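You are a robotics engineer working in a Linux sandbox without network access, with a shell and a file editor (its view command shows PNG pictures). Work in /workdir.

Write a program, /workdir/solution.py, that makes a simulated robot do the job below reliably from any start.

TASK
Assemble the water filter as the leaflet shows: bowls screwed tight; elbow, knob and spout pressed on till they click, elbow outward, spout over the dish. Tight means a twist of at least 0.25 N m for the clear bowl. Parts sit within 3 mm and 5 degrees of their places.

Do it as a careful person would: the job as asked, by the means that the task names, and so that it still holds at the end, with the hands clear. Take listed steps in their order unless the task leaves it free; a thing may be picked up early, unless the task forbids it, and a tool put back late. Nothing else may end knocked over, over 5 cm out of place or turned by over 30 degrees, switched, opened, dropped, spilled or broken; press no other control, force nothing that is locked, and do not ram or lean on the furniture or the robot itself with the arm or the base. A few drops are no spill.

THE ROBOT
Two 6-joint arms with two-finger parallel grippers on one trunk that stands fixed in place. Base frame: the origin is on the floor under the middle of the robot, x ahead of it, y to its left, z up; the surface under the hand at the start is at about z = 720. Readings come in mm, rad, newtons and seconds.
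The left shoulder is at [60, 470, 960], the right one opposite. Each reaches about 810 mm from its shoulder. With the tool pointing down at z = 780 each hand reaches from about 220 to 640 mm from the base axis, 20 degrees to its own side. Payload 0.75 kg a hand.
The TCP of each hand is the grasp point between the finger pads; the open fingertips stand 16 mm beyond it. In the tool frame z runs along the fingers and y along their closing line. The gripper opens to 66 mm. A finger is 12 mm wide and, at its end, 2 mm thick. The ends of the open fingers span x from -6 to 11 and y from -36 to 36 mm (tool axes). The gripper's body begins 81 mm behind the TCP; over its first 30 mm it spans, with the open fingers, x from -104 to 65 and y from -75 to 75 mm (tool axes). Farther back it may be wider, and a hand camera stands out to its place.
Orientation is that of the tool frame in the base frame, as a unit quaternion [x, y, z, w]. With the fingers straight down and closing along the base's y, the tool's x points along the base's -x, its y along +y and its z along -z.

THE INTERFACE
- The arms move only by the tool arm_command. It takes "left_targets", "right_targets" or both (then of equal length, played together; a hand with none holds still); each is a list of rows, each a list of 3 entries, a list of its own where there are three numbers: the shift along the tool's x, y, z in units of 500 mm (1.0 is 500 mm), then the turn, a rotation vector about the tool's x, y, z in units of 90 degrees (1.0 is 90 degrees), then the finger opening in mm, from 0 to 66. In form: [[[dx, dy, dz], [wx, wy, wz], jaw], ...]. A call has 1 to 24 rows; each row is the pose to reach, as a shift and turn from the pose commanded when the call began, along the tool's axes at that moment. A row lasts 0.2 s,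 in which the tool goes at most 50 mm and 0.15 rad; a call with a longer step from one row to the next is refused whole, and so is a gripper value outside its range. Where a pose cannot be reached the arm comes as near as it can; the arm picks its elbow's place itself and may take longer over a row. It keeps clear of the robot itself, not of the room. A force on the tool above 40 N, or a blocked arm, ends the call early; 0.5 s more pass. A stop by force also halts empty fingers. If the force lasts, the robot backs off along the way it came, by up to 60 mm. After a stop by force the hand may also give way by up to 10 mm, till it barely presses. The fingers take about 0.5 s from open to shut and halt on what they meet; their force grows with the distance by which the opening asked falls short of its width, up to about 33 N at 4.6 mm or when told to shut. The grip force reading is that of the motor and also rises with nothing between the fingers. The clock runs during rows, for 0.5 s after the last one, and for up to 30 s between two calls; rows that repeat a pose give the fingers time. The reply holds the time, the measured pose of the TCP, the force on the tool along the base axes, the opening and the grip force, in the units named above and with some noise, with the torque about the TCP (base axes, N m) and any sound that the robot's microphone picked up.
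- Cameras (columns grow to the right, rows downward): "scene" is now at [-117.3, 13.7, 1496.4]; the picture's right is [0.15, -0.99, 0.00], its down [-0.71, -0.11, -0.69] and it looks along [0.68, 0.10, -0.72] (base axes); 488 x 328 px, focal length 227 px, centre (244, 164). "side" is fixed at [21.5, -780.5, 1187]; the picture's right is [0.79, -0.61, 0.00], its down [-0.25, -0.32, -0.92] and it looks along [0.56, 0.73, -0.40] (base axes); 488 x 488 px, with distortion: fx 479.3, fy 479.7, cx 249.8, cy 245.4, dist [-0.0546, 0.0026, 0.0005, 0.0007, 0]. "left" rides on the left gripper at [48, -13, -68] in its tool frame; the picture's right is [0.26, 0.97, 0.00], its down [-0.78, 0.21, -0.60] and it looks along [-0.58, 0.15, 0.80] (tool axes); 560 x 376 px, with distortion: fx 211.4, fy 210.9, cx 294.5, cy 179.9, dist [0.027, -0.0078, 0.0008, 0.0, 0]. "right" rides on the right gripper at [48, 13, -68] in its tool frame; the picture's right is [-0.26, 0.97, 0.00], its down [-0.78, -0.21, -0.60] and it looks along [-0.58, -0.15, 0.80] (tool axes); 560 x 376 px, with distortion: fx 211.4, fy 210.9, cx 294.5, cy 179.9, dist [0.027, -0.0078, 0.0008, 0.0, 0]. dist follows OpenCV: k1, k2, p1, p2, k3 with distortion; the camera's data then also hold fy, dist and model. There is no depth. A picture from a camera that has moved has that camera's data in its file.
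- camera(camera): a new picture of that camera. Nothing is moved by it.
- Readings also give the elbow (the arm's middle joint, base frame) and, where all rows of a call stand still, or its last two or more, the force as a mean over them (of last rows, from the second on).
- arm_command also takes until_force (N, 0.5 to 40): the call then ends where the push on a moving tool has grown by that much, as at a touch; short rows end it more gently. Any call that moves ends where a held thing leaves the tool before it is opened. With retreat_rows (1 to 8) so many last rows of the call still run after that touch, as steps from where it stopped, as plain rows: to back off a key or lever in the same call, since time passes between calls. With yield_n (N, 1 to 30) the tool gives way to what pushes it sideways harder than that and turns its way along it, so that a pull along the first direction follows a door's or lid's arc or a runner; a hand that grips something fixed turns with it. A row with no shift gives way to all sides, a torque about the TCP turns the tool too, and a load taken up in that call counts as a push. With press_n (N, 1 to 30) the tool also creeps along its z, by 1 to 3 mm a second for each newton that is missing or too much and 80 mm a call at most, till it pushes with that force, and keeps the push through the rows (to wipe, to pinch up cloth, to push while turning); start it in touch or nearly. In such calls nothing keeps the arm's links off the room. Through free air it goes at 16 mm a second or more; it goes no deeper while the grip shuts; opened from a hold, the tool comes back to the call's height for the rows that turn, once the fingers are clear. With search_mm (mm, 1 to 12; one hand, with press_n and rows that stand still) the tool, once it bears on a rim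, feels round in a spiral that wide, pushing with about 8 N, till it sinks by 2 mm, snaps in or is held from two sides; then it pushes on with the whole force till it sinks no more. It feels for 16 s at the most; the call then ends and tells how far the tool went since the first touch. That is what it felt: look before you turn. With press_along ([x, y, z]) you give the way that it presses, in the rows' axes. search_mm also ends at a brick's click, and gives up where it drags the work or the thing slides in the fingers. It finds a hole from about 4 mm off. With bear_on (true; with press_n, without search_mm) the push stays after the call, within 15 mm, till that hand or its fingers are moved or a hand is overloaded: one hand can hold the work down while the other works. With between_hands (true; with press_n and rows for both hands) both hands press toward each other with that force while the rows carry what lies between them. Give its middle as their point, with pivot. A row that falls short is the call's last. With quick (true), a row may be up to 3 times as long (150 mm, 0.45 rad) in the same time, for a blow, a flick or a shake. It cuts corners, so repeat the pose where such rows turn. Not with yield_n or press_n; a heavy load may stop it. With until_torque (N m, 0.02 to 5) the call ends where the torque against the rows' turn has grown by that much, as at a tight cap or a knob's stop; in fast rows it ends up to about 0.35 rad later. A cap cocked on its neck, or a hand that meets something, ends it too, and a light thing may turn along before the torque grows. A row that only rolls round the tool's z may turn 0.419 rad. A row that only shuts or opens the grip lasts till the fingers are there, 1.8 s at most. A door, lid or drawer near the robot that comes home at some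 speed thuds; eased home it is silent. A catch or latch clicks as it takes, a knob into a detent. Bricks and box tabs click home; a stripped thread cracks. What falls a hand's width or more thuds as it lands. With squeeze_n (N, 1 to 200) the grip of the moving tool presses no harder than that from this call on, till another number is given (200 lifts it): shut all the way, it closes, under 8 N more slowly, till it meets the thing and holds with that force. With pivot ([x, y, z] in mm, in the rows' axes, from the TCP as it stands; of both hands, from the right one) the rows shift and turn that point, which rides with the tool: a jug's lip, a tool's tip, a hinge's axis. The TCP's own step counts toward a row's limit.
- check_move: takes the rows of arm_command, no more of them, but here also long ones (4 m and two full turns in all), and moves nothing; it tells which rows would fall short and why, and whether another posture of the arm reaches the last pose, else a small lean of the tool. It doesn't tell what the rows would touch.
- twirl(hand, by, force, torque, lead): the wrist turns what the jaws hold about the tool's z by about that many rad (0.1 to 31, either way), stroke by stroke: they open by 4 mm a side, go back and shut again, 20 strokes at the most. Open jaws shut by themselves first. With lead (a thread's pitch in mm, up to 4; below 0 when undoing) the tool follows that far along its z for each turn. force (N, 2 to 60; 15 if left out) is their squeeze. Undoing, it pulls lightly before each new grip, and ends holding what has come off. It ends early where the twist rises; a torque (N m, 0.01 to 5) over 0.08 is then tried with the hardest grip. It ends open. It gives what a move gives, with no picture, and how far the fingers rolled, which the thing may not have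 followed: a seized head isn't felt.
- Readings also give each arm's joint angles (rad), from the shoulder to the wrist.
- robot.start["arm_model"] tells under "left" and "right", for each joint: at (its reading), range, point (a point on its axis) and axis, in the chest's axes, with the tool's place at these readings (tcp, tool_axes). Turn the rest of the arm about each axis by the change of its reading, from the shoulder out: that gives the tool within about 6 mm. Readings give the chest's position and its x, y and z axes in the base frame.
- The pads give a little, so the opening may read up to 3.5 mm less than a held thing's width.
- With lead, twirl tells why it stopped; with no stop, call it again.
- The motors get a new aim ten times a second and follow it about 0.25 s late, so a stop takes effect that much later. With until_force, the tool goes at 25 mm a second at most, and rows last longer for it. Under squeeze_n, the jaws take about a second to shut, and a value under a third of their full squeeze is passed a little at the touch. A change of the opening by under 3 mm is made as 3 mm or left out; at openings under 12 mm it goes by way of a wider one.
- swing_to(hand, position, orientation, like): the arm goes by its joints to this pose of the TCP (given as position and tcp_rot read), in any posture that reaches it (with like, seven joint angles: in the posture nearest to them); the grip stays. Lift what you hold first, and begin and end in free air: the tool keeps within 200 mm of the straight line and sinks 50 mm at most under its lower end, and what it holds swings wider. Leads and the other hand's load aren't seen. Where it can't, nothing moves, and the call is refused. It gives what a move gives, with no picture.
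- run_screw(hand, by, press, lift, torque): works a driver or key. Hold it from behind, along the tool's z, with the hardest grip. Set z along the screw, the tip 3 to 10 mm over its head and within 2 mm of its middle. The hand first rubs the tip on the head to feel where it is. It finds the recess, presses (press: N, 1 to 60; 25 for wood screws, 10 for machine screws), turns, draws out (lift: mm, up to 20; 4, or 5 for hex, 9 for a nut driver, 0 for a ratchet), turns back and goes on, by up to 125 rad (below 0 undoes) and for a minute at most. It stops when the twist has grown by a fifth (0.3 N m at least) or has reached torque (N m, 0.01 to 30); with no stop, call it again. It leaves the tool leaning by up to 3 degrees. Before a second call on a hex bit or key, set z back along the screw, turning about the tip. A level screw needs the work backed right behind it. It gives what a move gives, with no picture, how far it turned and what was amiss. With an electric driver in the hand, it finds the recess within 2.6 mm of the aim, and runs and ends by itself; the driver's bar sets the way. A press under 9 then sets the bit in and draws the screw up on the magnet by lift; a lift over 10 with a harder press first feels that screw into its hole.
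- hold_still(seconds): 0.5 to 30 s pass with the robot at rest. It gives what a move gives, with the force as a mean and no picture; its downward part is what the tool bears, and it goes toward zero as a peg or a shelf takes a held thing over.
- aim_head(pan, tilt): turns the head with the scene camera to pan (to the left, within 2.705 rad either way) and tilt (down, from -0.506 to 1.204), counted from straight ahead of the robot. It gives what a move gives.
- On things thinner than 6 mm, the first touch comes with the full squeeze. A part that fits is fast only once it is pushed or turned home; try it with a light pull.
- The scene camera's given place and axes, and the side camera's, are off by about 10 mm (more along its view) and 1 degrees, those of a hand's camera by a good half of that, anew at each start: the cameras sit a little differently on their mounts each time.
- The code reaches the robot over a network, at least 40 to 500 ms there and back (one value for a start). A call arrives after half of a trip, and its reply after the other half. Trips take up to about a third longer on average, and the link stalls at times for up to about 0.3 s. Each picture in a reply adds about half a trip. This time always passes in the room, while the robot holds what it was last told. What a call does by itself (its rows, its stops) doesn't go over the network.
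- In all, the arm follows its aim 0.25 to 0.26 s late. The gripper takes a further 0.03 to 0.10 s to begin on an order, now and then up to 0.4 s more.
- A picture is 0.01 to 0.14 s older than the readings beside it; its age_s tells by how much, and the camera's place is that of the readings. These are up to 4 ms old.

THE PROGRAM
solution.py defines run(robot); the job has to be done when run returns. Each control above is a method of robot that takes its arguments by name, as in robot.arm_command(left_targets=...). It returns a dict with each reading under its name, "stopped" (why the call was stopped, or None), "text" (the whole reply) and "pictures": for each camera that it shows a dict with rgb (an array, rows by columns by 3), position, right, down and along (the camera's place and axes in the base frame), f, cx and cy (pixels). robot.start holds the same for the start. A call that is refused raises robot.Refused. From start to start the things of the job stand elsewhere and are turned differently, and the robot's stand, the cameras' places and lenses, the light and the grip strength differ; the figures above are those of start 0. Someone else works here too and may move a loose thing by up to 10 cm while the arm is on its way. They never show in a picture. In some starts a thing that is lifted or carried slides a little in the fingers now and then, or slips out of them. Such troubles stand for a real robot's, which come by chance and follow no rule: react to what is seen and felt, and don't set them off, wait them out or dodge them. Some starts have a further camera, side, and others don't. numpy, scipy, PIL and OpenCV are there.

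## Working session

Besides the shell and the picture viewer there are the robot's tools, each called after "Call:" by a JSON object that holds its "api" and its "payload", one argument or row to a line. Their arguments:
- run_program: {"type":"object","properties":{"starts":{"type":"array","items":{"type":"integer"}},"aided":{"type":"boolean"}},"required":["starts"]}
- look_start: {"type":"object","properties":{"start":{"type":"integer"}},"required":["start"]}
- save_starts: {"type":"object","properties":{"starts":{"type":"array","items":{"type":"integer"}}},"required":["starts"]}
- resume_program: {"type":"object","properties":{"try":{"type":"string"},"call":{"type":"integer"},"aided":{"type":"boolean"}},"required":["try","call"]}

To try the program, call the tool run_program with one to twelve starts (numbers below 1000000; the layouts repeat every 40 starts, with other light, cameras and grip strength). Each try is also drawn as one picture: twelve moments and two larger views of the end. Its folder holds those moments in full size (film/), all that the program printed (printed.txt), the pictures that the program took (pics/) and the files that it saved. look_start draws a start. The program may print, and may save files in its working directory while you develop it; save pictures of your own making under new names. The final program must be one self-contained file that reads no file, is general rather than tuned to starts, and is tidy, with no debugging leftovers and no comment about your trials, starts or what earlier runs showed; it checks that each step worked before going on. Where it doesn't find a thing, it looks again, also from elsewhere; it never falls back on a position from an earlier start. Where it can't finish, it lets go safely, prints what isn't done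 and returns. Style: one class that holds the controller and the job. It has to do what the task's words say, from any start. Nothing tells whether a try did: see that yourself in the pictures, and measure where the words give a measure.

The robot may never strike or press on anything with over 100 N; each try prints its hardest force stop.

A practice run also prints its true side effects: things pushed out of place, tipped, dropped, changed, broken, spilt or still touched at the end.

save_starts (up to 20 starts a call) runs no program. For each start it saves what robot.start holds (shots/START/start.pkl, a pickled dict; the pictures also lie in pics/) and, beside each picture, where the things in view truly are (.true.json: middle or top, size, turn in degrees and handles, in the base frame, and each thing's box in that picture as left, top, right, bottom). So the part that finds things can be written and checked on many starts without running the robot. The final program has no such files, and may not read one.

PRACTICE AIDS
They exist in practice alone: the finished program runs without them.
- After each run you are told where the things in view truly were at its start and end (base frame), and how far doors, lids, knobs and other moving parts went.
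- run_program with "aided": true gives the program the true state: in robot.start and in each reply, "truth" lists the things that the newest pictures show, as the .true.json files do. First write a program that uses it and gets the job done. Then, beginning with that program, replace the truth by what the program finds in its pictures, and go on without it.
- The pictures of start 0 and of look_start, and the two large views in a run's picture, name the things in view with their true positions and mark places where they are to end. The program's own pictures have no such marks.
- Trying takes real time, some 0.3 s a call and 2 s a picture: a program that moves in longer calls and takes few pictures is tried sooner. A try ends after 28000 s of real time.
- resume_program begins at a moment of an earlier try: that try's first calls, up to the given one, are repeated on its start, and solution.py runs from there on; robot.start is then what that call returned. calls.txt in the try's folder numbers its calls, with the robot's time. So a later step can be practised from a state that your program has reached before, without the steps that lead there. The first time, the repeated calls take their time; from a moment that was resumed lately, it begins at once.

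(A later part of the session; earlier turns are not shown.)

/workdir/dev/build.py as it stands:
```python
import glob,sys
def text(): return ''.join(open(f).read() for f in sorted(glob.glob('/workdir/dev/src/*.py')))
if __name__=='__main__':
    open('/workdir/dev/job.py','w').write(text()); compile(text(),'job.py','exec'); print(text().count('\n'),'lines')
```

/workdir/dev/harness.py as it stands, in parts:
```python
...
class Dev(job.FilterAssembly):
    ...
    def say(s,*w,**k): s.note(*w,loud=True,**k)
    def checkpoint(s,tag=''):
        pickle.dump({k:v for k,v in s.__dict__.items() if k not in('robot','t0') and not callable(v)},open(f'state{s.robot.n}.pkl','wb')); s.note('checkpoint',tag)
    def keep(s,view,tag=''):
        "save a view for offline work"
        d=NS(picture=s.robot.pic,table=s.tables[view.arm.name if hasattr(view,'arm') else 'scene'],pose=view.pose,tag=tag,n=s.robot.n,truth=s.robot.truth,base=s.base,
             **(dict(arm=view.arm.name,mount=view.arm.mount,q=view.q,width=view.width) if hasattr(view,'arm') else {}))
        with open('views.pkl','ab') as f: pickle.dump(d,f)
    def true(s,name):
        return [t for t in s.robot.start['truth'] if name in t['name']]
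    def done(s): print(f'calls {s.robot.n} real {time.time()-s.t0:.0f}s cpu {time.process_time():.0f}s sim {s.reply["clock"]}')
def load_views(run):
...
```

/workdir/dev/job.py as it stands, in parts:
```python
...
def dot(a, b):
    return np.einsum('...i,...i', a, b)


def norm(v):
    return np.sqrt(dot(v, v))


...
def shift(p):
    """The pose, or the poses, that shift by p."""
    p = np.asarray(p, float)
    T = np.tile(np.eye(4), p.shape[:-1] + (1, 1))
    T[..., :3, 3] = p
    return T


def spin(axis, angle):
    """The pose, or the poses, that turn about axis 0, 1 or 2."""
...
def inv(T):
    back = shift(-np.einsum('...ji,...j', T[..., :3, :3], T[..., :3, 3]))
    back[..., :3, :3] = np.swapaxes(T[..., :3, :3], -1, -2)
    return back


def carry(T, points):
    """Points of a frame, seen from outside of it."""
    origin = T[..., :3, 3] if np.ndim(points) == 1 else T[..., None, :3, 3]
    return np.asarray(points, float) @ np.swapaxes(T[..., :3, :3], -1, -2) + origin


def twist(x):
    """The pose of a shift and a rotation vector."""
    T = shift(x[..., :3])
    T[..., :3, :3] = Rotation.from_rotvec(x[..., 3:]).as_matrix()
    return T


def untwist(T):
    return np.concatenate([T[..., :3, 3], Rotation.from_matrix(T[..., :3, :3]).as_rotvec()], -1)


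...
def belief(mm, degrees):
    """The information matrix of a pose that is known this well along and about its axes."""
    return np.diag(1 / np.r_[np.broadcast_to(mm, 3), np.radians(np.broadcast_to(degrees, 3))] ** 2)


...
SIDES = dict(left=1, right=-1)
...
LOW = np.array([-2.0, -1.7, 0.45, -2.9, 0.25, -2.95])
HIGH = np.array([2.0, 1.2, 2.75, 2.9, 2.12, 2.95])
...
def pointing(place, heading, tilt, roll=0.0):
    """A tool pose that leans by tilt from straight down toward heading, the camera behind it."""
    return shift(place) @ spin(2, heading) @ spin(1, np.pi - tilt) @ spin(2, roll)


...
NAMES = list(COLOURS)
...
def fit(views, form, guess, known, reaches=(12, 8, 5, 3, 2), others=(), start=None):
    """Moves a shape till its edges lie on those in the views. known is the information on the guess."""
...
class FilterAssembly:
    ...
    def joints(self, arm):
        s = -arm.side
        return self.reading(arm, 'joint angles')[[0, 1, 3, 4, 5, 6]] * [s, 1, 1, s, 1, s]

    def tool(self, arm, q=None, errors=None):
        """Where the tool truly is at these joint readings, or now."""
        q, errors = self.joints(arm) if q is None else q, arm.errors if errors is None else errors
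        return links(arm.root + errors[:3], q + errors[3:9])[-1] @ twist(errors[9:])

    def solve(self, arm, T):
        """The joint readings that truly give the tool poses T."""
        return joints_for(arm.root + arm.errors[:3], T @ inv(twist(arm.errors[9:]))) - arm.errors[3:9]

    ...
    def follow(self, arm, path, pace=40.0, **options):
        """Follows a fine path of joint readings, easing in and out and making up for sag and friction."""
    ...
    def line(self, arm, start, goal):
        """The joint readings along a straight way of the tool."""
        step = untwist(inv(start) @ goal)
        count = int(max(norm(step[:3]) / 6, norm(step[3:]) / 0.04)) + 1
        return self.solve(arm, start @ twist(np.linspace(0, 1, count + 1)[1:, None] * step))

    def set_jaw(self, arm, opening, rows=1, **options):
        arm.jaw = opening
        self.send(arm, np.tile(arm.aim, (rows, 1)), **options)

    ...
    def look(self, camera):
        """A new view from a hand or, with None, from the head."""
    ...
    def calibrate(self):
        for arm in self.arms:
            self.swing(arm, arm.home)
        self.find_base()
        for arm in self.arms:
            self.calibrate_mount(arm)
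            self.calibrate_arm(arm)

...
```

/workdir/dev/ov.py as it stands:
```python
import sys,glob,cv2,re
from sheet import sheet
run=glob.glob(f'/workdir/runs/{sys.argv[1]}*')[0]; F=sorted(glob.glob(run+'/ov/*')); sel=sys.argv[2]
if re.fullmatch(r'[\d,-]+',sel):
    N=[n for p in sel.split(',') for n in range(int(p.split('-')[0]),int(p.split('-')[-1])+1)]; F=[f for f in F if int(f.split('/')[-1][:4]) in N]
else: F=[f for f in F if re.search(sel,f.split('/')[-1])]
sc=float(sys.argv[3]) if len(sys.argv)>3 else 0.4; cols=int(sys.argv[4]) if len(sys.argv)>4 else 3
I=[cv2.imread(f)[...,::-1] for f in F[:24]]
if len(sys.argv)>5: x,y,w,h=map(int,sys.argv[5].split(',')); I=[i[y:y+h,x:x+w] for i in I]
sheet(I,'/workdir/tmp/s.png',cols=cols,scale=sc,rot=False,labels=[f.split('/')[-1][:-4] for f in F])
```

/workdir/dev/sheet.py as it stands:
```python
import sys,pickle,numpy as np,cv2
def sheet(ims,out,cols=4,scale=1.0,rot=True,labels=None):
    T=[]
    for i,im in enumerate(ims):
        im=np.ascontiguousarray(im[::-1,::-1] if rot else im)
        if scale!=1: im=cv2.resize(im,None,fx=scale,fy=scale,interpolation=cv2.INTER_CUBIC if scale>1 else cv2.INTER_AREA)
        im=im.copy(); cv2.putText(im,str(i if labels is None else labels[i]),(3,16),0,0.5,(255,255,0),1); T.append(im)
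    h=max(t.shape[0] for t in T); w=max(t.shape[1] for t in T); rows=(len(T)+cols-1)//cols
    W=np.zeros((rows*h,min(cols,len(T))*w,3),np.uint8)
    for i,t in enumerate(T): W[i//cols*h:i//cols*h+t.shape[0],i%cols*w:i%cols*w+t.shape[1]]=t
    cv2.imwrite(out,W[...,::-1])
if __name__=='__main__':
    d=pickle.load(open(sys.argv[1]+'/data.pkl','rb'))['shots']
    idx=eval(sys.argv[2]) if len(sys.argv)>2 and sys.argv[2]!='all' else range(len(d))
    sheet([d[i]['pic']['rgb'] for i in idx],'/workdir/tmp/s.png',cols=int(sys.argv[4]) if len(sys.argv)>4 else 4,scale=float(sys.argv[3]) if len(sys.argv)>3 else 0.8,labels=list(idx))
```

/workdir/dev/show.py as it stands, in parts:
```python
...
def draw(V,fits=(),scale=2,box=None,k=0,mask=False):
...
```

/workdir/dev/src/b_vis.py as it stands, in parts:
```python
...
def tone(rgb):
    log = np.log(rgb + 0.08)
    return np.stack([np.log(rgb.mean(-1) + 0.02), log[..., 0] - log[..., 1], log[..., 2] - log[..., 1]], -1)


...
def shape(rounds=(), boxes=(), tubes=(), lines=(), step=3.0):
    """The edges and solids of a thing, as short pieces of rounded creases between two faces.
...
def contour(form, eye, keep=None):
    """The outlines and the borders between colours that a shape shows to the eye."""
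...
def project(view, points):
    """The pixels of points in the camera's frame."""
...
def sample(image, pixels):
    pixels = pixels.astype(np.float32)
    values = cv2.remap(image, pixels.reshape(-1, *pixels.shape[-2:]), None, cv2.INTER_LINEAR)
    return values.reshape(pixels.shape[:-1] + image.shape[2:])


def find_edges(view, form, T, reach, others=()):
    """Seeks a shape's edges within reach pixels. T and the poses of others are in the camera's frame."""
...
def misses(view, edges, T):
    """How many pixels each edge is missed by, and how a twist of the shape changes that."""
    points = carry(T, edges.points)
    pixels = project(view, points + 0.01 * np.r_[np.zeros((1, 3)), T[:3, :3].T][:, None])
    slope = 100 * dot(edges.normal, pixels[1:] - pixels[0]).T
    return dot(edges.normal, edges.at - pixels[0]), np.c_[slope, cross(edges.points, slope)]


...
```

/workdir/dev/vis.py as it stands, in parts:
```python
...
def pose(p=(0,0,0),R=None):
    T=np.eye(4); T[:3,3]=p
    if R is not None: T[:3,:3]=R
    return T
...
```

View /workdir/tmp/s.png

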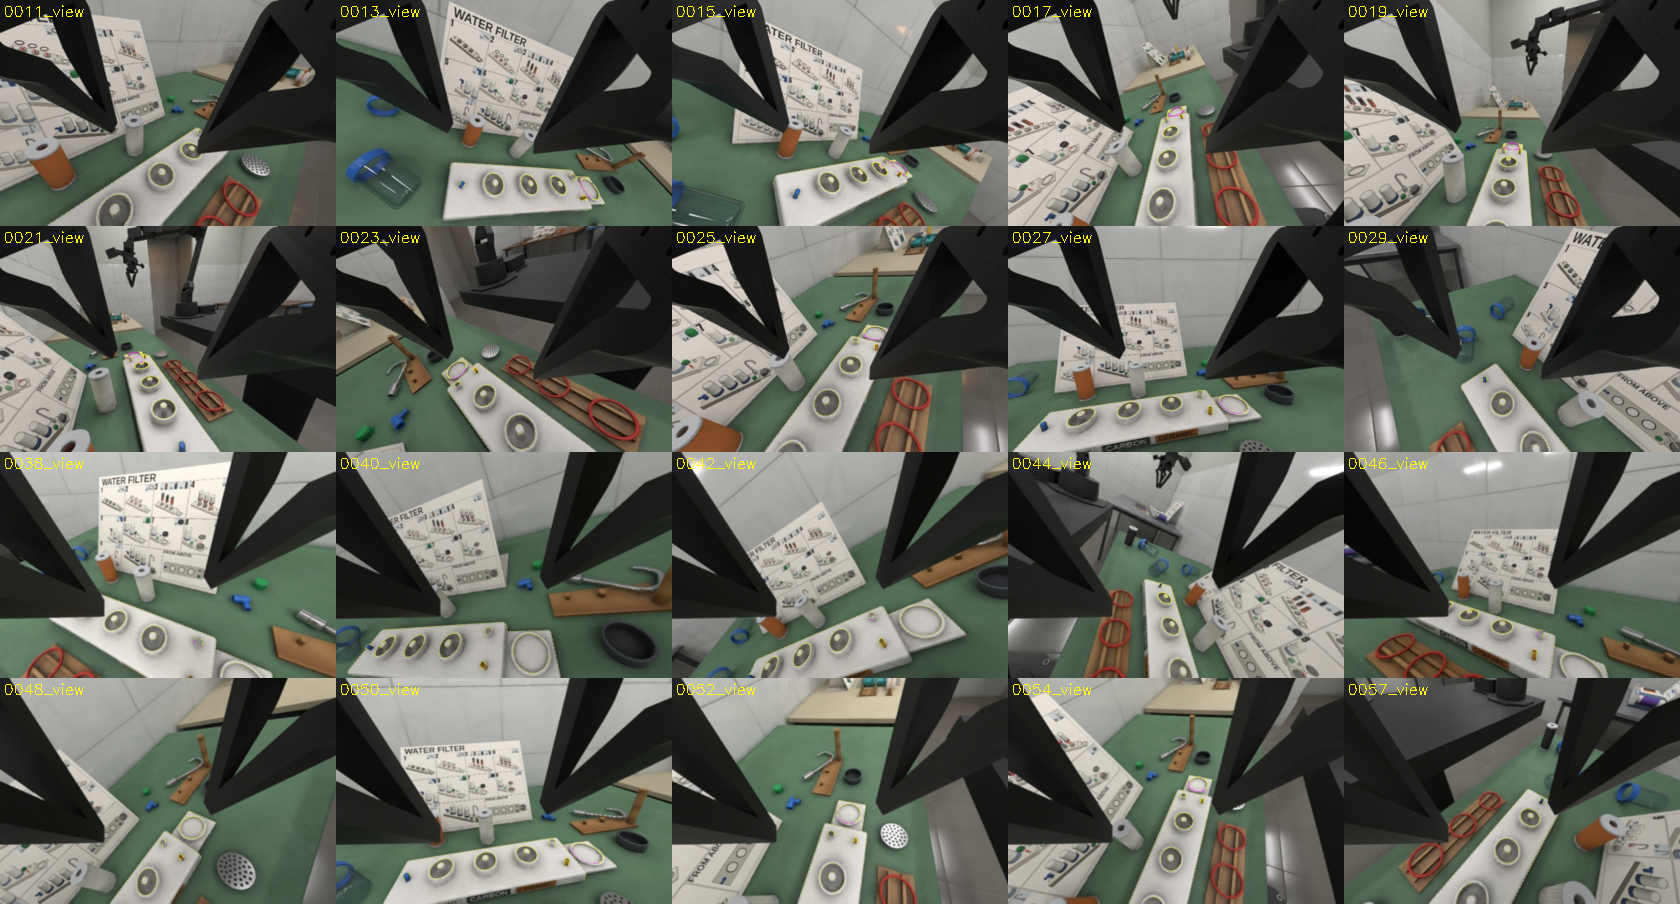

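```bash
cd /workdir
cat > solution.py <<'EOF'
import sys; sys.path.insert(0,'/workdir/dev')
from harness import *
def run(robot):
    J=Dev(robot,('009_start12',57)); L,R=J.arms
    def go(a,T): J.follow(a,np.linspace(J.joints(a),J.solve(a,T),20))
    def ok(a,T): q=J.solve(a,T); return ((q>LOW)&(q<HIGH)).all()
    def shot(a,tag): v=J.look(a); J.keep(v,tag)
    go(R,pointing([400,-190,1010],1.3,0.85))
    for roll in np.radians([-150,-120,-90,-60,-30,0,30,60,90,120,150]):
        go(L,pointing([330,200,930],-0.8,0,roll)); shot(R,('grip',J.tool(L),J.joints(L),L.root+L.errors[:3],66))
    J.set_jaw(L,10,3)
    for roll in np.radians([120,60,0,-60,-120]):
        go(L,pointing([330,200,930],-0.8,0,roll)); shot(R,('grip',J.tool(L),J.joints(L),L.root+L.errors[:3],10))
    J.set_jaw(L,66,3)
    for a in J.arms: J.follow(a,np.linspace(J.joints(a),a.home,20))
    v=J.look(None); J.keep(v,'scene')
    for a,names in((R,('elbow','spout','grid','dish')),(L,('ceramic','carbon','bowl','ring'))):
        for n in names:
            t=min(J.true(n),key=lambda t:norm(np.array(t['centre'])-a.root)); c=np.array(t['centre'])+[5,-3,0]; h0=np.arctan2(*(c-a.root)[1::-1]); k=0
            up=dict(elbow=55,spout=130,grid=55,dish=65,ceramic=100,carbon=100,bowl=110,ring=60)[n]
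            for dh,tilt in((-1.2,0.6),(-0.5,0.7),(0,0.2),(0,0.8),(0.5,0.7),(1.2,0.6),(2.2,0.2),(-2.2,0.2)):
                T=pointing(c,h0+dh,tilt)@shift([0,0,-up]); body=carry(T,[[65,0,-100],[65,70,-100],[65,-70,-100],[-104,0,-90]])
                if not ok(a,T) or body[:,0].min()<200 or body[:,2].min()<(880 if n in('spout','dish') else 790): continue
                hi=shift([0,0,max(0,960-T[2,3])])@T
                if not ok(a,hi): continue
                go(a,hi); J.follow(a,J.line(a,hi,T)); shot(a,n); J.follow(a,J.line(a,T,hi)); k+=1
            J.say(n,k)
        J.follow(a,np.linspace(J.joints(a),a.home,20))
    J.done()
EOF
```

```text
(no output)
```

Call:
{"api": "resume_program", "payload": {
  "try": "009_start12",
  "call": 57,
  "aided": true
}}

```text
start 12: the program ran to its end; ended at 478 s after 191 calls; force stops 0; side effects: none; picture: runs/010_start12/film.png
truly, at the start (base frame, mm): red seal ring middle [314.0, 77.0, 734.0], turned -90.0 degrees; sediment candle middle [712.0, 183.0, 767.0], turned 48.0 degrees; red seal ring middle [316.0, -12.0, 734.0], turned -87.0 degrees; carbon candle middle [295.0, 240.0, 767.0], turned -64.0 degrees; red seal ring middle [314.0, -97.0, 734.0], turned -90.0 degrees; ceramic candle middle [273.0, 389.0, 767.0], turned -40.0 degrees; drip dish middle [626.0, -417.0, 732.0], turned 41.0 degrees; drip grid middle [316.0, -265.0, 727.0], turned -118.0 degrees; clear bowl middle [416.0, 263.0, 748.0], turned 90.0 degrees; clear bowl middle [472.0, 399.0, 748.0], turned -40.0 degrees; clear bowl middle [517.0, 267.0, 748.0], turned -166.0 degrees; blue inlet elbow middle [402.0, -372.0, 729.0], turned -49.0 degrees; green knob middle [536.0, 13.0, 730.0], turned -168.0 degrees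; chrome spout middle [502.0, -356.0, 730.0], turned -140.0 degrees; filter base middle [425.0, -48.0, 746.0], turned -90.0 degrees; leaflet middle [715.0, -89.0, 853.0], turned -94.0 degrees
truly, at the end (base frame, mm): red seal ring middle [314.0, 77.0, 734.0], turned -90.0 degrees; sediment candle middle [712.0, 183.0, 767.0], turned 48.0 degrees; red seal ring middle [316.0, -12.0, 734.0], turned -87.0 degrees; carbon candle middle [295.0, 240.0, 767.0], turned -64.0 degrees; red seal ring middle [314.0, -97.0, 734.0], turned -90.0 degrees; ceramic candle middle [273.0, 389.0, 767.0], turned -40.0 degrees; drip dish middle [626.0, -417.0, 732.0], turned 41.0 degrees; drip grid middle [309.0, -325.0, 727.0], turned -117.0 degrees; clear bowl middle [416.0, 263.0, 748.0], turned 90.0 degrees; clear bowl middle [472.0, 399.0, 748.0], turned -40.0 degrees; clear bowl middle [517.0, 267.0, 748.0], turned -166.0 degrees; blue inlet elbow middle [402.0, -372.0, 729.0], turned -49.0 degrees; green knob middle [536.0, 13.0, 730.0], turned -168.0 degrees; chrome spout middle [502.0, -356.0, 730.0], turned -140.0 degrees
#124 elbow 7
#145 spout 5
#163 grid 4
#167 dish 1
#182 ceramic 3
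#196 carbon 3
#225 bowl 7
#246 ring 5
calls 248 real 252s cpu 2s sim 478.0
```

```bash
cd /workdir; cat > tmp/a.py <<'EOF'
import sys; sys.path.insert(0,'/workdir/dev')
from harness import *
V=load_views('010_start12'); G=[v for v in V if v.tag[0]=='grip']
ims=[]
for v in G:
    im=cv2.resize((np.clip(v.rgb/1.8,0,1)**0.55*255).astype(np.uint8),None,fx=2,fy=2,interpolation=cv2.INTER_CUBIC)
    T=inv(v.pose)@v.tag[1]
    for e,c in((X,(255,0,0)),(Y,(0,255,0))):
        for z in(0,-81):
            a,b=(project(v,carry(T,np.array([z*Z,z*Z+50*e])))*2).astype(int); cv2.line(im,tuple(a),tuple(b),c,1)
    c=(project(v,carry(T,-100*Z))*2).astype(int); ims.append(im[max(0,c[1]-200):c[1]+200,c[0]-170:c[0]+170])
sheet(ims,'tmp/s.png',cols=6,scale=0.8)
EOF
python3 tmp/a.py
```

```text
(no output)
```

View /workdir/tmp/s.png

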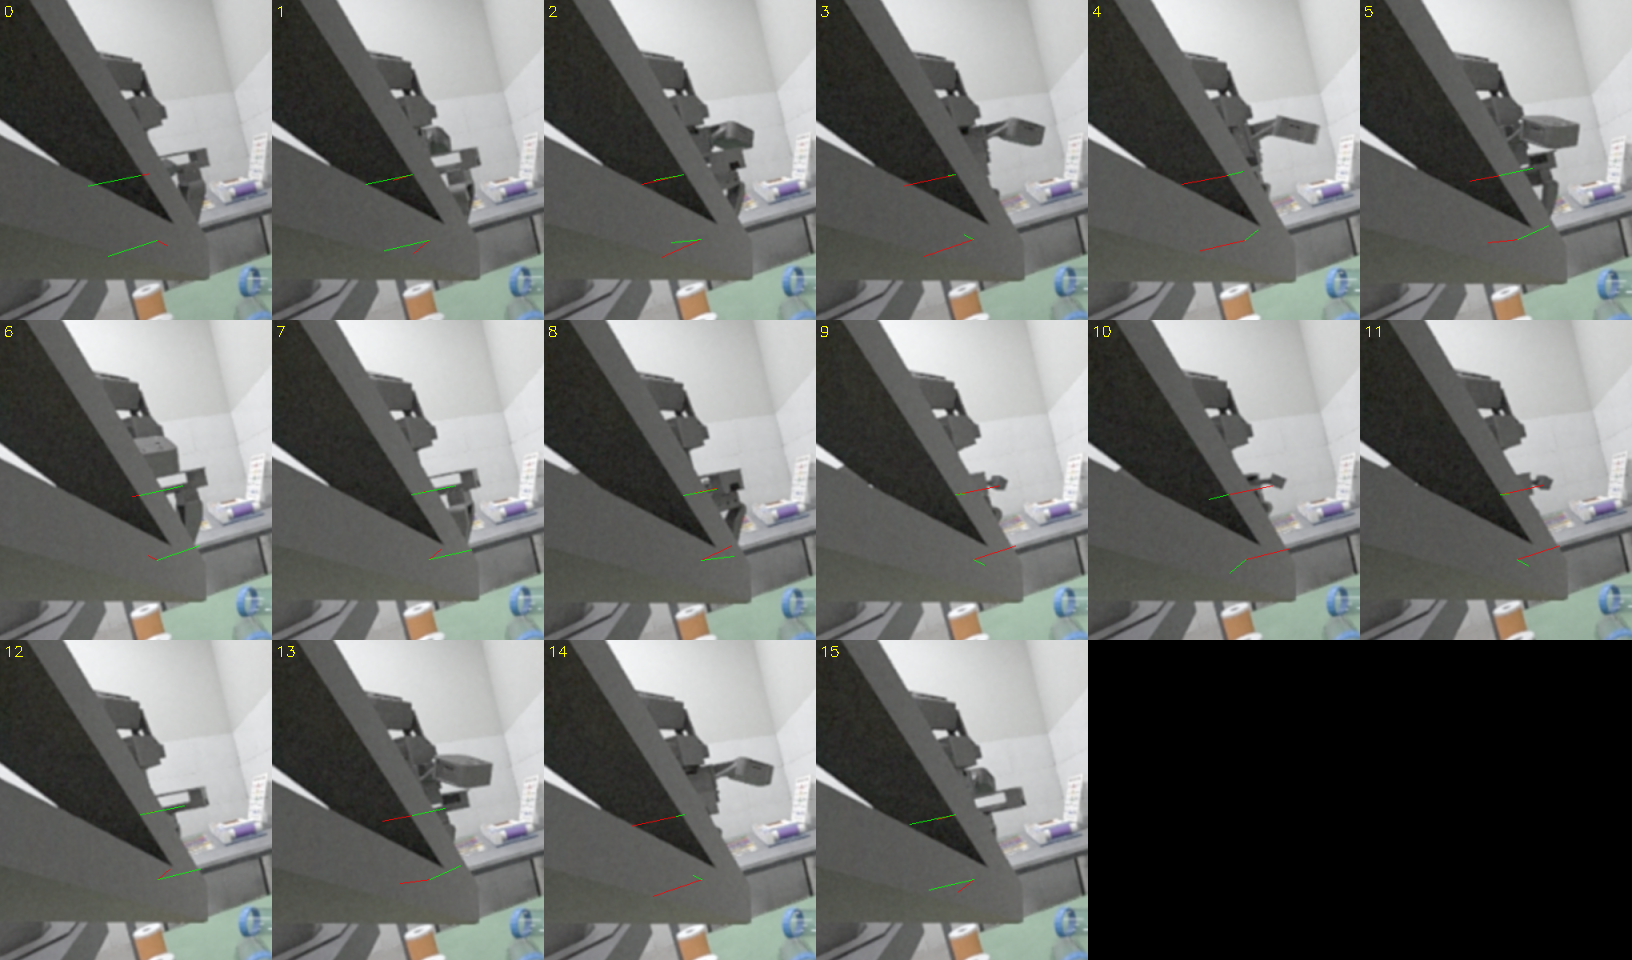

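```bash
cd /workdir; cat > tmp/a.py <<'EOF'
import sys; sys.path.insert(0,'/workdir/dev')
from harness import *
V=load_views('010_start12'); ims=[]; lab=[]
for i,v in enumerate(V):
    if not isinstance(v.tag,str) or v.tag=='scene': continue
    t=min([t for t in v.truth if v.tag in t['name']],key=lambda t:norm(np.array(t['centre'])-[60,470*SIDES[v.arm],960]))
    P=carry(inv(v.pose),np.array(t['centre'])+[5,-3,0]); c=project(v,P); r=int(max(t['size'])*0.75*211/P[2])+6
    im=cv2.getRectSubPix(v.raw,(2*r,2*r),tuple(map(float,c))); im=(np.clip(im*np.float32([0.77,1,0.8]/v.table)/1.8,0,1)**0.7*255).astype(np.uint8)
    ims.append(cv2.resize(im,(230,230),interpolation=cv2.INTER_CUBIC)); lab.append(i)
sheet(ims,'tmp/s.png',cols=7,labels=lab)
EOF
python3 tmp/a.py
```

```text
(no output)
```

View /workdir/tmp/s.png

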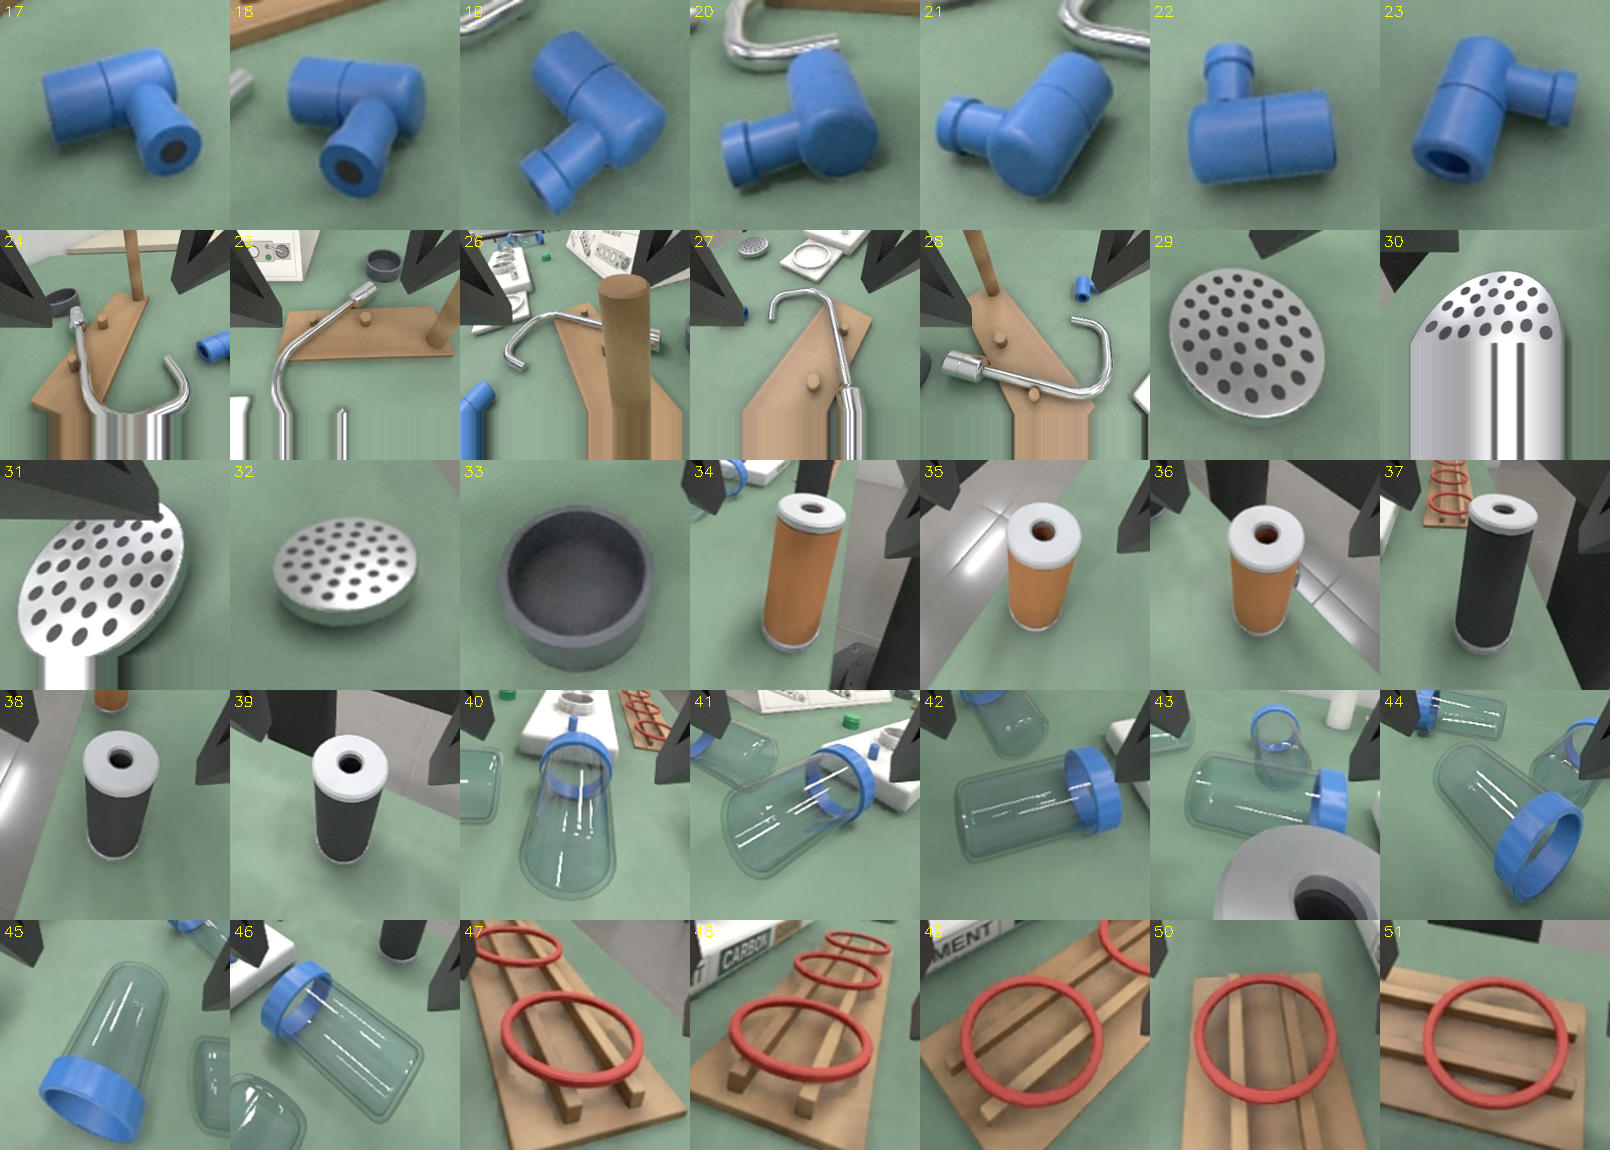

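```bash
cd /workdir; cat > dev/ba.py <<'EOF'
import sys; sys.path.insert(0,'/workdir/dev')
from harness import *
def ba(make,p,groups,names,reaches=(4,3,3,2,2,2),sd=3.0,cam=(0.6,0.15)):
    "groups: list of NS(views,pose). Each view gets own small pose correction."
    for g in groups: g.own=[g.pose]*len(g.views)
    for reach in reaches:
        S=make(NS(**p)); Sk=[make(NS(**{**p,k:p[k]+0.001})) for k in names]; n=len(names); N=n+6*len(groups); H=np.eye(N)*1e-3; H[:n,:n]=np.eye(n)/sd**2; b=np.zeros(N); parts=[]; sh=[]
        for gi,g in enumerate(groups):
            for vi,v in enumerate(g.views):
                T=inv(v.pose)@g.own[vi]; E=find_edges(v,S,T,reach)
                if len(E.points)<8: continue
                r,J=misses(v,E,T); eye=inv(T)[:3,3]
                K=np.stack([dot(J[:,:3],contour(s,eye,E.keep).points-E.points)*1000 if len(s.points)==len(S.points) else 0*r for s in Sk],1)
                w=E.weight*np.minimum(E.size/1.5,1)/(1+(r/(0.4*reach))**2)**2; sh.append(np.mean((E.weight>0)&(abs(r)<1)))
                G=np.zeros((len(r),N)); G[:,:n]=K; G[:,n+6*gi:n+6*gi+6]=J; P=belief(*cam); e=untwist(inv(g.pose)@g.own[vi])
                A=(J.T*w)@J+P; C=(J.T*w)@G; c=(J.T*w)@r-P@e; Ai=np.linalg.inv(A); H+=(G.T*w)@G-C.T@Ai@C; b+=(G.T*w)@r-C.T@Ai@c; parts.append((gi,vi,Ai,C,c))
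        d=np.linalg.solve(H,b); p={**p,**{k:p[k]+x for k,x in zip(names,d)}}
        for gi,vi,Ai,C,c in parts: groups[gi].own[vi]=groups[gi].own[vi]@twist(d[n+6*gi:n+6*gi+6]+Ai@(c-C@d))
        for gi,g in enumerate(groups): g.pose=g.pose@twist(d[n+6*gi:n+6*gi+6])
    s=np.sqrt(np.diag(np.linalg.inv(H))); print(' '.join(f'{k}={p[k]:.2f}({e:.2f})' for k,e in zip(names,s)),'share',np.round(sh,2))
    for g in groups: print('  pose',g.pose[:3,3],'z',g.pose[:3,2],'x',g.pose[:3,0])
    return p
def crops(S,g,size=300):
    out=[]
    for v,T in zip(g.views,g.own):
        uv=project(v,carry(inv(v.pose)@T,S.points)); r=int(min(370,np.ptp(uv,axis=0).max()*1.15+16)); im=draw(v,[(S,T)],4,(r,r)); out.append(cv2.resize(im,(size,size),interpolation=cv2.INTER_AREA))
    return out
def start(S,views,Ts):
    return NS(views=views,pose=max((fit(views,S,T,belief(15,15),(24,16,10,6,4,3)) for T in Ts),key=lambda F:F.count).pose)
def colours(S,g):
    "tones just inside the outlines"
    out={}
    for v,T in zip(g.views,g.own):
        E=find_edges(v,S,inv(v.pose)@T,2)
        if len(E.at):
            t=tone(sample(v.rgb,E.at-2*E.normal))
            for c in set(E.colour): out.setdefault(NAMES[c],[]).append(t[E.colour==c])
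    for c,t in out.items(): t=np.concatenate(t); print('  ',c,np.median(t,0),(np.percentile(t,84,axis=0)-np.percentile(t,16,axis=0))/2)
EOF
cat > tmp/a.py <<'EOF'
import sys; sys.path.insert(0,'/workdir/dev')
from ba import *
V=load_views('010_start12'); ims=[]
def views(n): return [v for v in V if isinstance(v.tag,str) and v.tag==n]
def where(v): return np.array(min([t for t in v.truth if v.tag in t['name']],key=lambda t:norm(np.array(t['centre'])-[60,470*SIDES[v.arm],960]))['centre'])+[5,-3,0]
def lying(c,mid,n=12,rolls=(np.pi/2,-np.pi/2)): return [shift(c)@spin(2,y)@spin(1,np.pi/2)@spin(2,r)@shift(-np.array(mid)) for y in np.arange(n)*2*np.pi/n for r in rolls]
def job(name,make,p,names,Ts,show=2,vs=None):
    print(name); g=start(make(NS(**p)),vs or views(name),Ts); p=ba(make,p,[g],names); S=make(NS(**p)); colours(S,g); ims.extend(crops(S,g)[:show])
job('elbow',lambda p:shape([((0,0,0),Z,p.h,p.r,p.b,0.7,'blue','sf'),((0,0,p.h-10),Z,10,p.r,0,p.bev,'blue','t'),((0,0,p.z),X,p.x1,p.r1,0,0,'blue','s'),((p.x1,0,p.z),X,p.x2-p.x1,p.r2,0,0.7,'blue','sft')],step=1.5),
    dict(h=34,r=9.5,b=5,bev=3,z=24,x1=21,x2=26.5,r1=6,r2=7),['h','r','bev','z','x1','x2','r1','r2'],lying(where(views('elbow')[0]),(8,0,17)),3)
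job('ceramic',lambda p:shape([((0,0,0),Z,p.c,p.r,0,0.7,'grey','f'),((0,0,p.c),Z,p.h-2*p.c,p.rb,0,0,'orange','s'),((0,0,p.h-p.c),Z,p.c,p.r,p.b,0.7,'grey grey black','tTf')]),
    dict(h=95,r=20.5,rb=20,c=4.5,b=6.5),['h','r','rb','c','b'],[shift(where(views('ceramic')[0])-47*Z)],1)
job('carbon',lambda p:shape([((0,0,0),Z,p.c,p.r,0,0.7,'grey','f'),((0,0,p.c),Z,p.h-2*p.c,p.rb,0,0,'black','s'),((0,0,p.h-p.c),Z,p.c,p.r,p.b,0.7,'grey grey black','tTf')]),
    dict(h=95,r=20.5,rb=20,c=4.5,b=6.5),['h','r','rb','c','b'],[shift(where(views('carbon')[0])-47*Z)],1)
job('bowl',lambda p:shape([((0,0,0),Z,p.c,p.r,p.b,0.7,'blue','sftFT'),((0,0,p.c),Z,p.h-p.c,p.rb,p.rb-0.01,p.bev,'glass','st')]),
    dict(h=99,r=29,rb=26,c=18,b=25,bev=5),['h','r','rb','c','b','bev'],lying(where(views('bowl')[0]),(0,0,50),12,(0,)),4)
a=np.linspace(0,2*np.pi,49)
job('ring',lambda p:shape(tubes=[(np.c_[p.R*np.cos(a),p.R*np.sin(a),0*a],p.r,'red')]),dict(R=27,r=2),['R','r'],[shift(where(views('ring')[0]))],1)
job('dish',lambda p:shape([((0,0,0),Z,p.h,p.r,p.b,0.7,'black','sftT')]),dict(h=24,r=28,b=24.5),['h','r'],[shift(where(views('dish')[0])-12*Z)],1)
job('grid',lambda p:shape([((0,0,p.c),Z,p.h-p.c,p.r,0,0.7,'grey','t')]),dict(h=14,r=28,c=9),['r'],[shift(where(views('grid')[0])-7*Z)],4)
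def spout(p):
    P=np.array([[0,0,p.s],[0,0,p.z0],[p.x1,0,p.z1],[p.x2,0,p.z2],[p.x3,0,p.z3],[p.x4,0,p.z4],[p.x5,0,p.z5],[p.x6,0,p.z6]])
    return shape([((0,0,0),Z,p.s,p.R,0,0.7,'chrome','sft')],tubes=[(P,p.r,'chrome')])
job('spout',spout,dict(s=30,R=10,r=4.8,z0=130,x1=5,z1=144,x2=20,z2=152,x3=55,z3=152,x4=70,z4=144,x5=75,z5=132,x6=75,z6=112),['s','R','r','x1','z1','z2','z3','x4','z4','x5','x6'],lying(where(views('spout')[0]),(35,0,78),24),5)
sheet(ims,'tmp/s.png',cols=5,rot=True)
EOF
python3 tmp/a.py
```

```text
elbow
h=34.00(0.40) r=9.48(0.06) bev=3.42(1.08) z=24.82(0.16) x1=21.16(0.19) x2=26.18(0.15) r1=6.03(0.07) r2=7.28(0.09) share [0.79 0.84 0.86 0.84 0.9  0.94 0.96]
  pose [ 423.39 -369.93  731.18] z [-0.76 -0.65 -0.04] x [-0.65  0.76 -0.07]
   blue [-0.47 -0.52  0.46] [0.45 0.09 0.07]
ceramic
h=92.61(0.83) r=20.07(0.16) rb=19.63(0.12) c=4.49(0.32) b=6.51(0.09) share [0.91 0.92 0.92]
  pose [281.05 387.21 723.47] z [-0.01 -0.    1.  ] x [ 0.16 -0.99  0.  ]
   orange [-0.54  0.4  -0.48] [0.14 0.04 0.06]
   grey [ 0.34 -0.01  0.01] [0.35 0.03 0.03]
carbon
h=90.85(0.71) r=20.17(0.15) rb=19.57(0.12) c=4.48(0.33) b=6.46(0.09) share [0.95 0.96 0.93]
  pose [301.77 237.91 724.92] z [-0.01  0.    1.  ] x [-0.84  0.54 -0.01]
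   black [-1.39 -0.08 -0.05] [0.23 0.03 0.03]
   grey [ 0.25 -0.01  0.01] [0.45 0.02 0.02]
bowl
h=97.34(0.42) r=28.68(0.15) rb=23.07(0.18) c=15.69(0.21) b=24.72(0.22) bev=3.70(1.18) share [0.55 0.52 0.41 0.31 0.55 0.56 0.54]
  pose [422.95 211.09 751.72] z [ 0.04  1.   -0.01] x [-0.43  0.03  0.9 ]
   blue [-0.4  -0.47  0.44] [0.32 0.18 0.13]
   glass [-0.38 -0.27 -0.12] [0.18 0.05 0.06]
ring
R=26.71(0.09) r=1.54(0.04) share [0.94 0.91 0.98 0.99 0.99]
  pose [319.8   74.74 737.68] z [-0.  0.  1.] x [-0.99 -0.15 -0.  ]
   red [-0.3   0.95 -0.1 ] [0.1  0.08 0.02]
dish
h=20.66(2.18) r=25.10(1.56) share [0.49]
  pose [ 623.48 -420.65  728.85] z [-0.03  0.12  0.99] x [-0.77  0.63 -0.1 ]
   black [-0.81 -0.08  0.02] [0.5  0.07 0.09]
grid
r=27.49(0.90) share [0.11 0.43 0.04 0.21]
  pose [ 313.43 -314.25  717.44] z [0.02 0.39 0.92] x [ 0.99  0.1  -0.07]
   grey [-0.17 -0.02 -0.02] [0.38 0.1  0.1 ]
spout
s=31.26(0.79) R=9.33(0.30) r=3.64(0.07) x1=9.79(1.19) z1=143.27(1.32) z2=151.00(0.57) z3=152.24(0.54) x4=70.98(0.74) z4=145.58(0.71) x5=74.69(0.44) x6=75.51(0.47) share [0.63 0.56 0.54 0.56 0.51]
  pose [ 584.24 -397.17  732.85] z [-0.65  0.76  0.01] x [-0.76 -0.64 -0.1 ]
   chrome [ 0.1  -0.01 -0.02] [0.38 0.02 0.05]
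```

View /workdir/tmp/s.png

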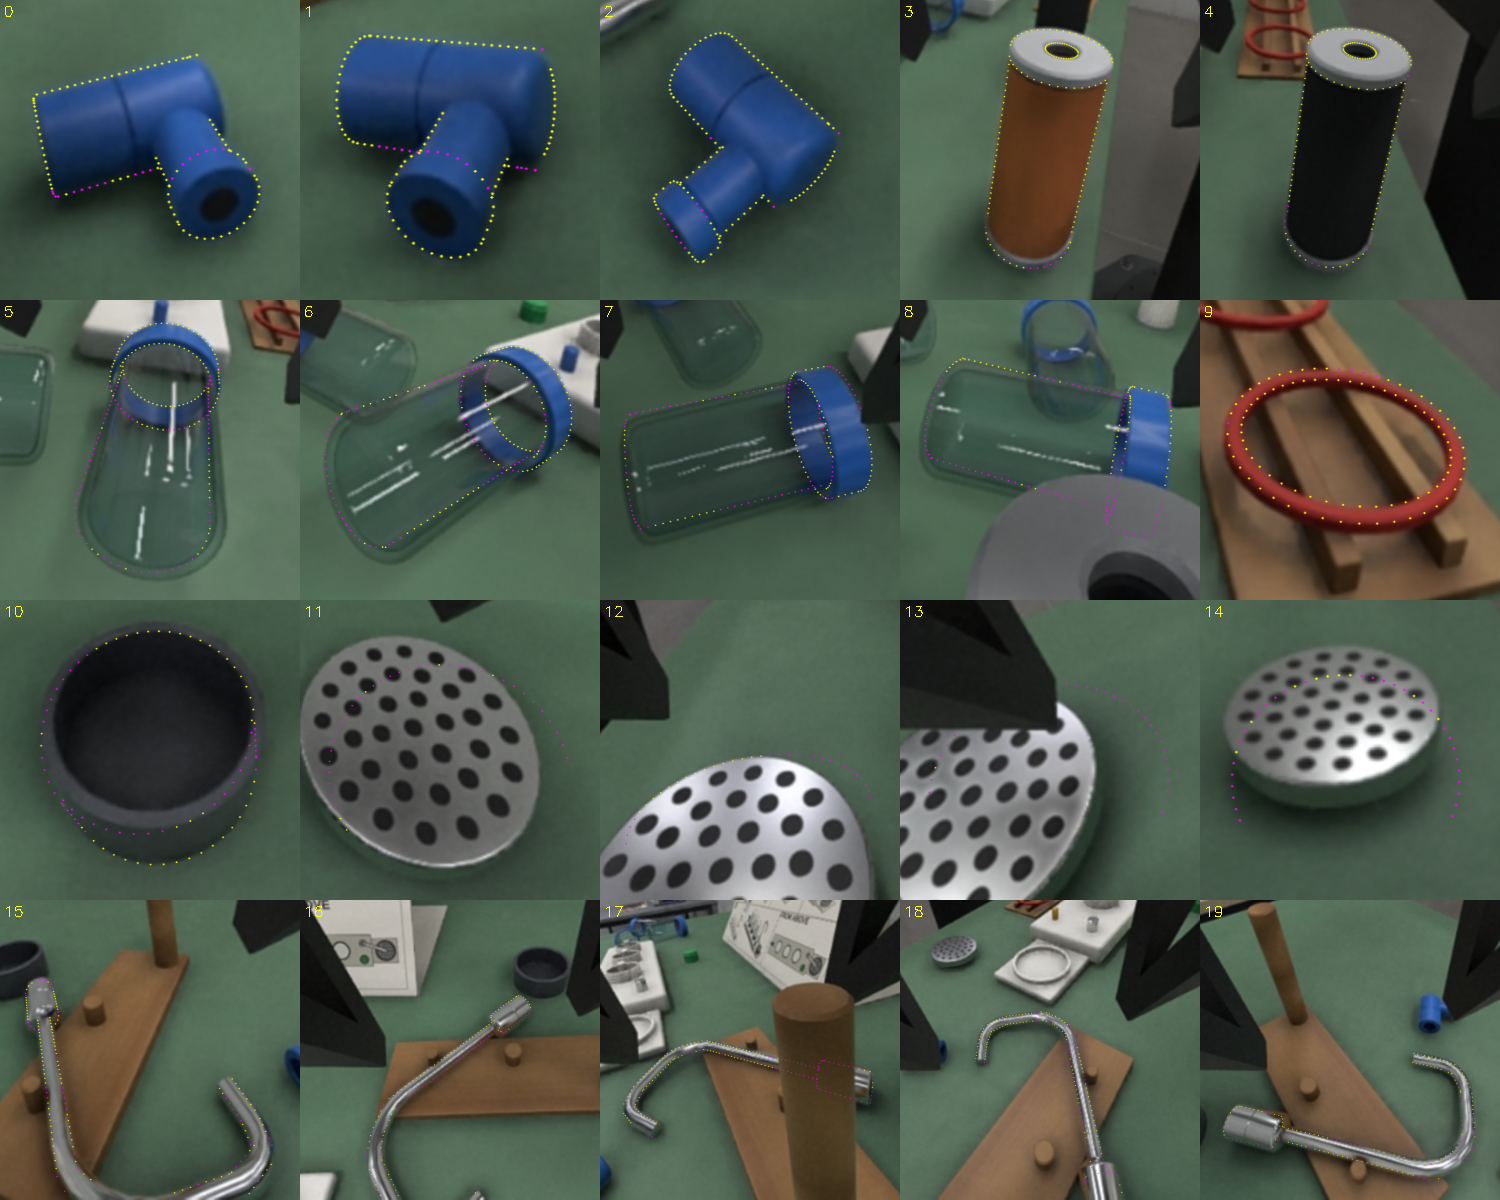

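```bash
cd /workdir; cat > solution.py <<'EOF'
import sys; sys.path.insert(0,'/workdir/dev')
from harness import *
def run(robot):
    J=Dev(robot); J.calibrate(); L,R=J.arms
    def go(a,T): J.follow(a,np.linspace(J.joints(a),J.solve(a,T),20))
    def ok(a,T): q=J.solve(a,T); return ((q>LOW)&(q<HIGH)).all()
    def shot(a,tag): v=J.look(a); J.keep(v,tag)
    v=J.look(None); J.keep(v,'scene')
    if J.true('knob')[0]['centre'][0]>500:
        T=pointing([340,-40,1130],1.15,1.15); print(ok(R,T)); go(R,T)
        for roll in np.radians([-150,-120,-90,-60,-30,0,30,60,90,120,150]):
            go(L,pointing([420,190,930],-0.6,0,roll)); shot(R,('grip',J.tool(L),J.joints(L),L.root+L.errors[:3],66))
        for a in J.arms: J.follow(a,np.linspace(J.joints(a),a.home,20))
        names=('dish','grid')
    else: names=('knob',)
    a=R
    for n in names:
        for dh,tilt in((0,0.2),(0,0.2),(-1.2,0.6),(-0.5,0.7),(0,0.6),(0.5,0.7),(1.2,0.6),(1.2,0.9),(1.0,1.1),(-1.2,1.1)):
            t=[t for t in J.robot.truth+J.true(n) if n in t['name']][0]; c=np.array(t['centre'])+J.base[:3,3]-J.true('base')[0]['centre']+26*Z; h0=np.arctan2(*(c-a.root)[1::-1])
            T=pointing(c,h0+dh,tilt)@shift([0,0,-65]); body=carry(T,[[65,0,-100],[65,70,-100],[65,-70,-100],[-104,0,-90]])
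            if not ok(a,T) or body[:,0].min()<190 or body[:,2].min()<745: continue
            hi=shift([0,0,max(0,920-T[2,3])])@T
            if not ok(a,hi): continue
            go(a,hi); J.follow(a,J.line(a,hi,T)); shot(a,n); J.follow(a,J.line(a,T,hi))
    J.done()
EOF
```

```text
(no output)
```

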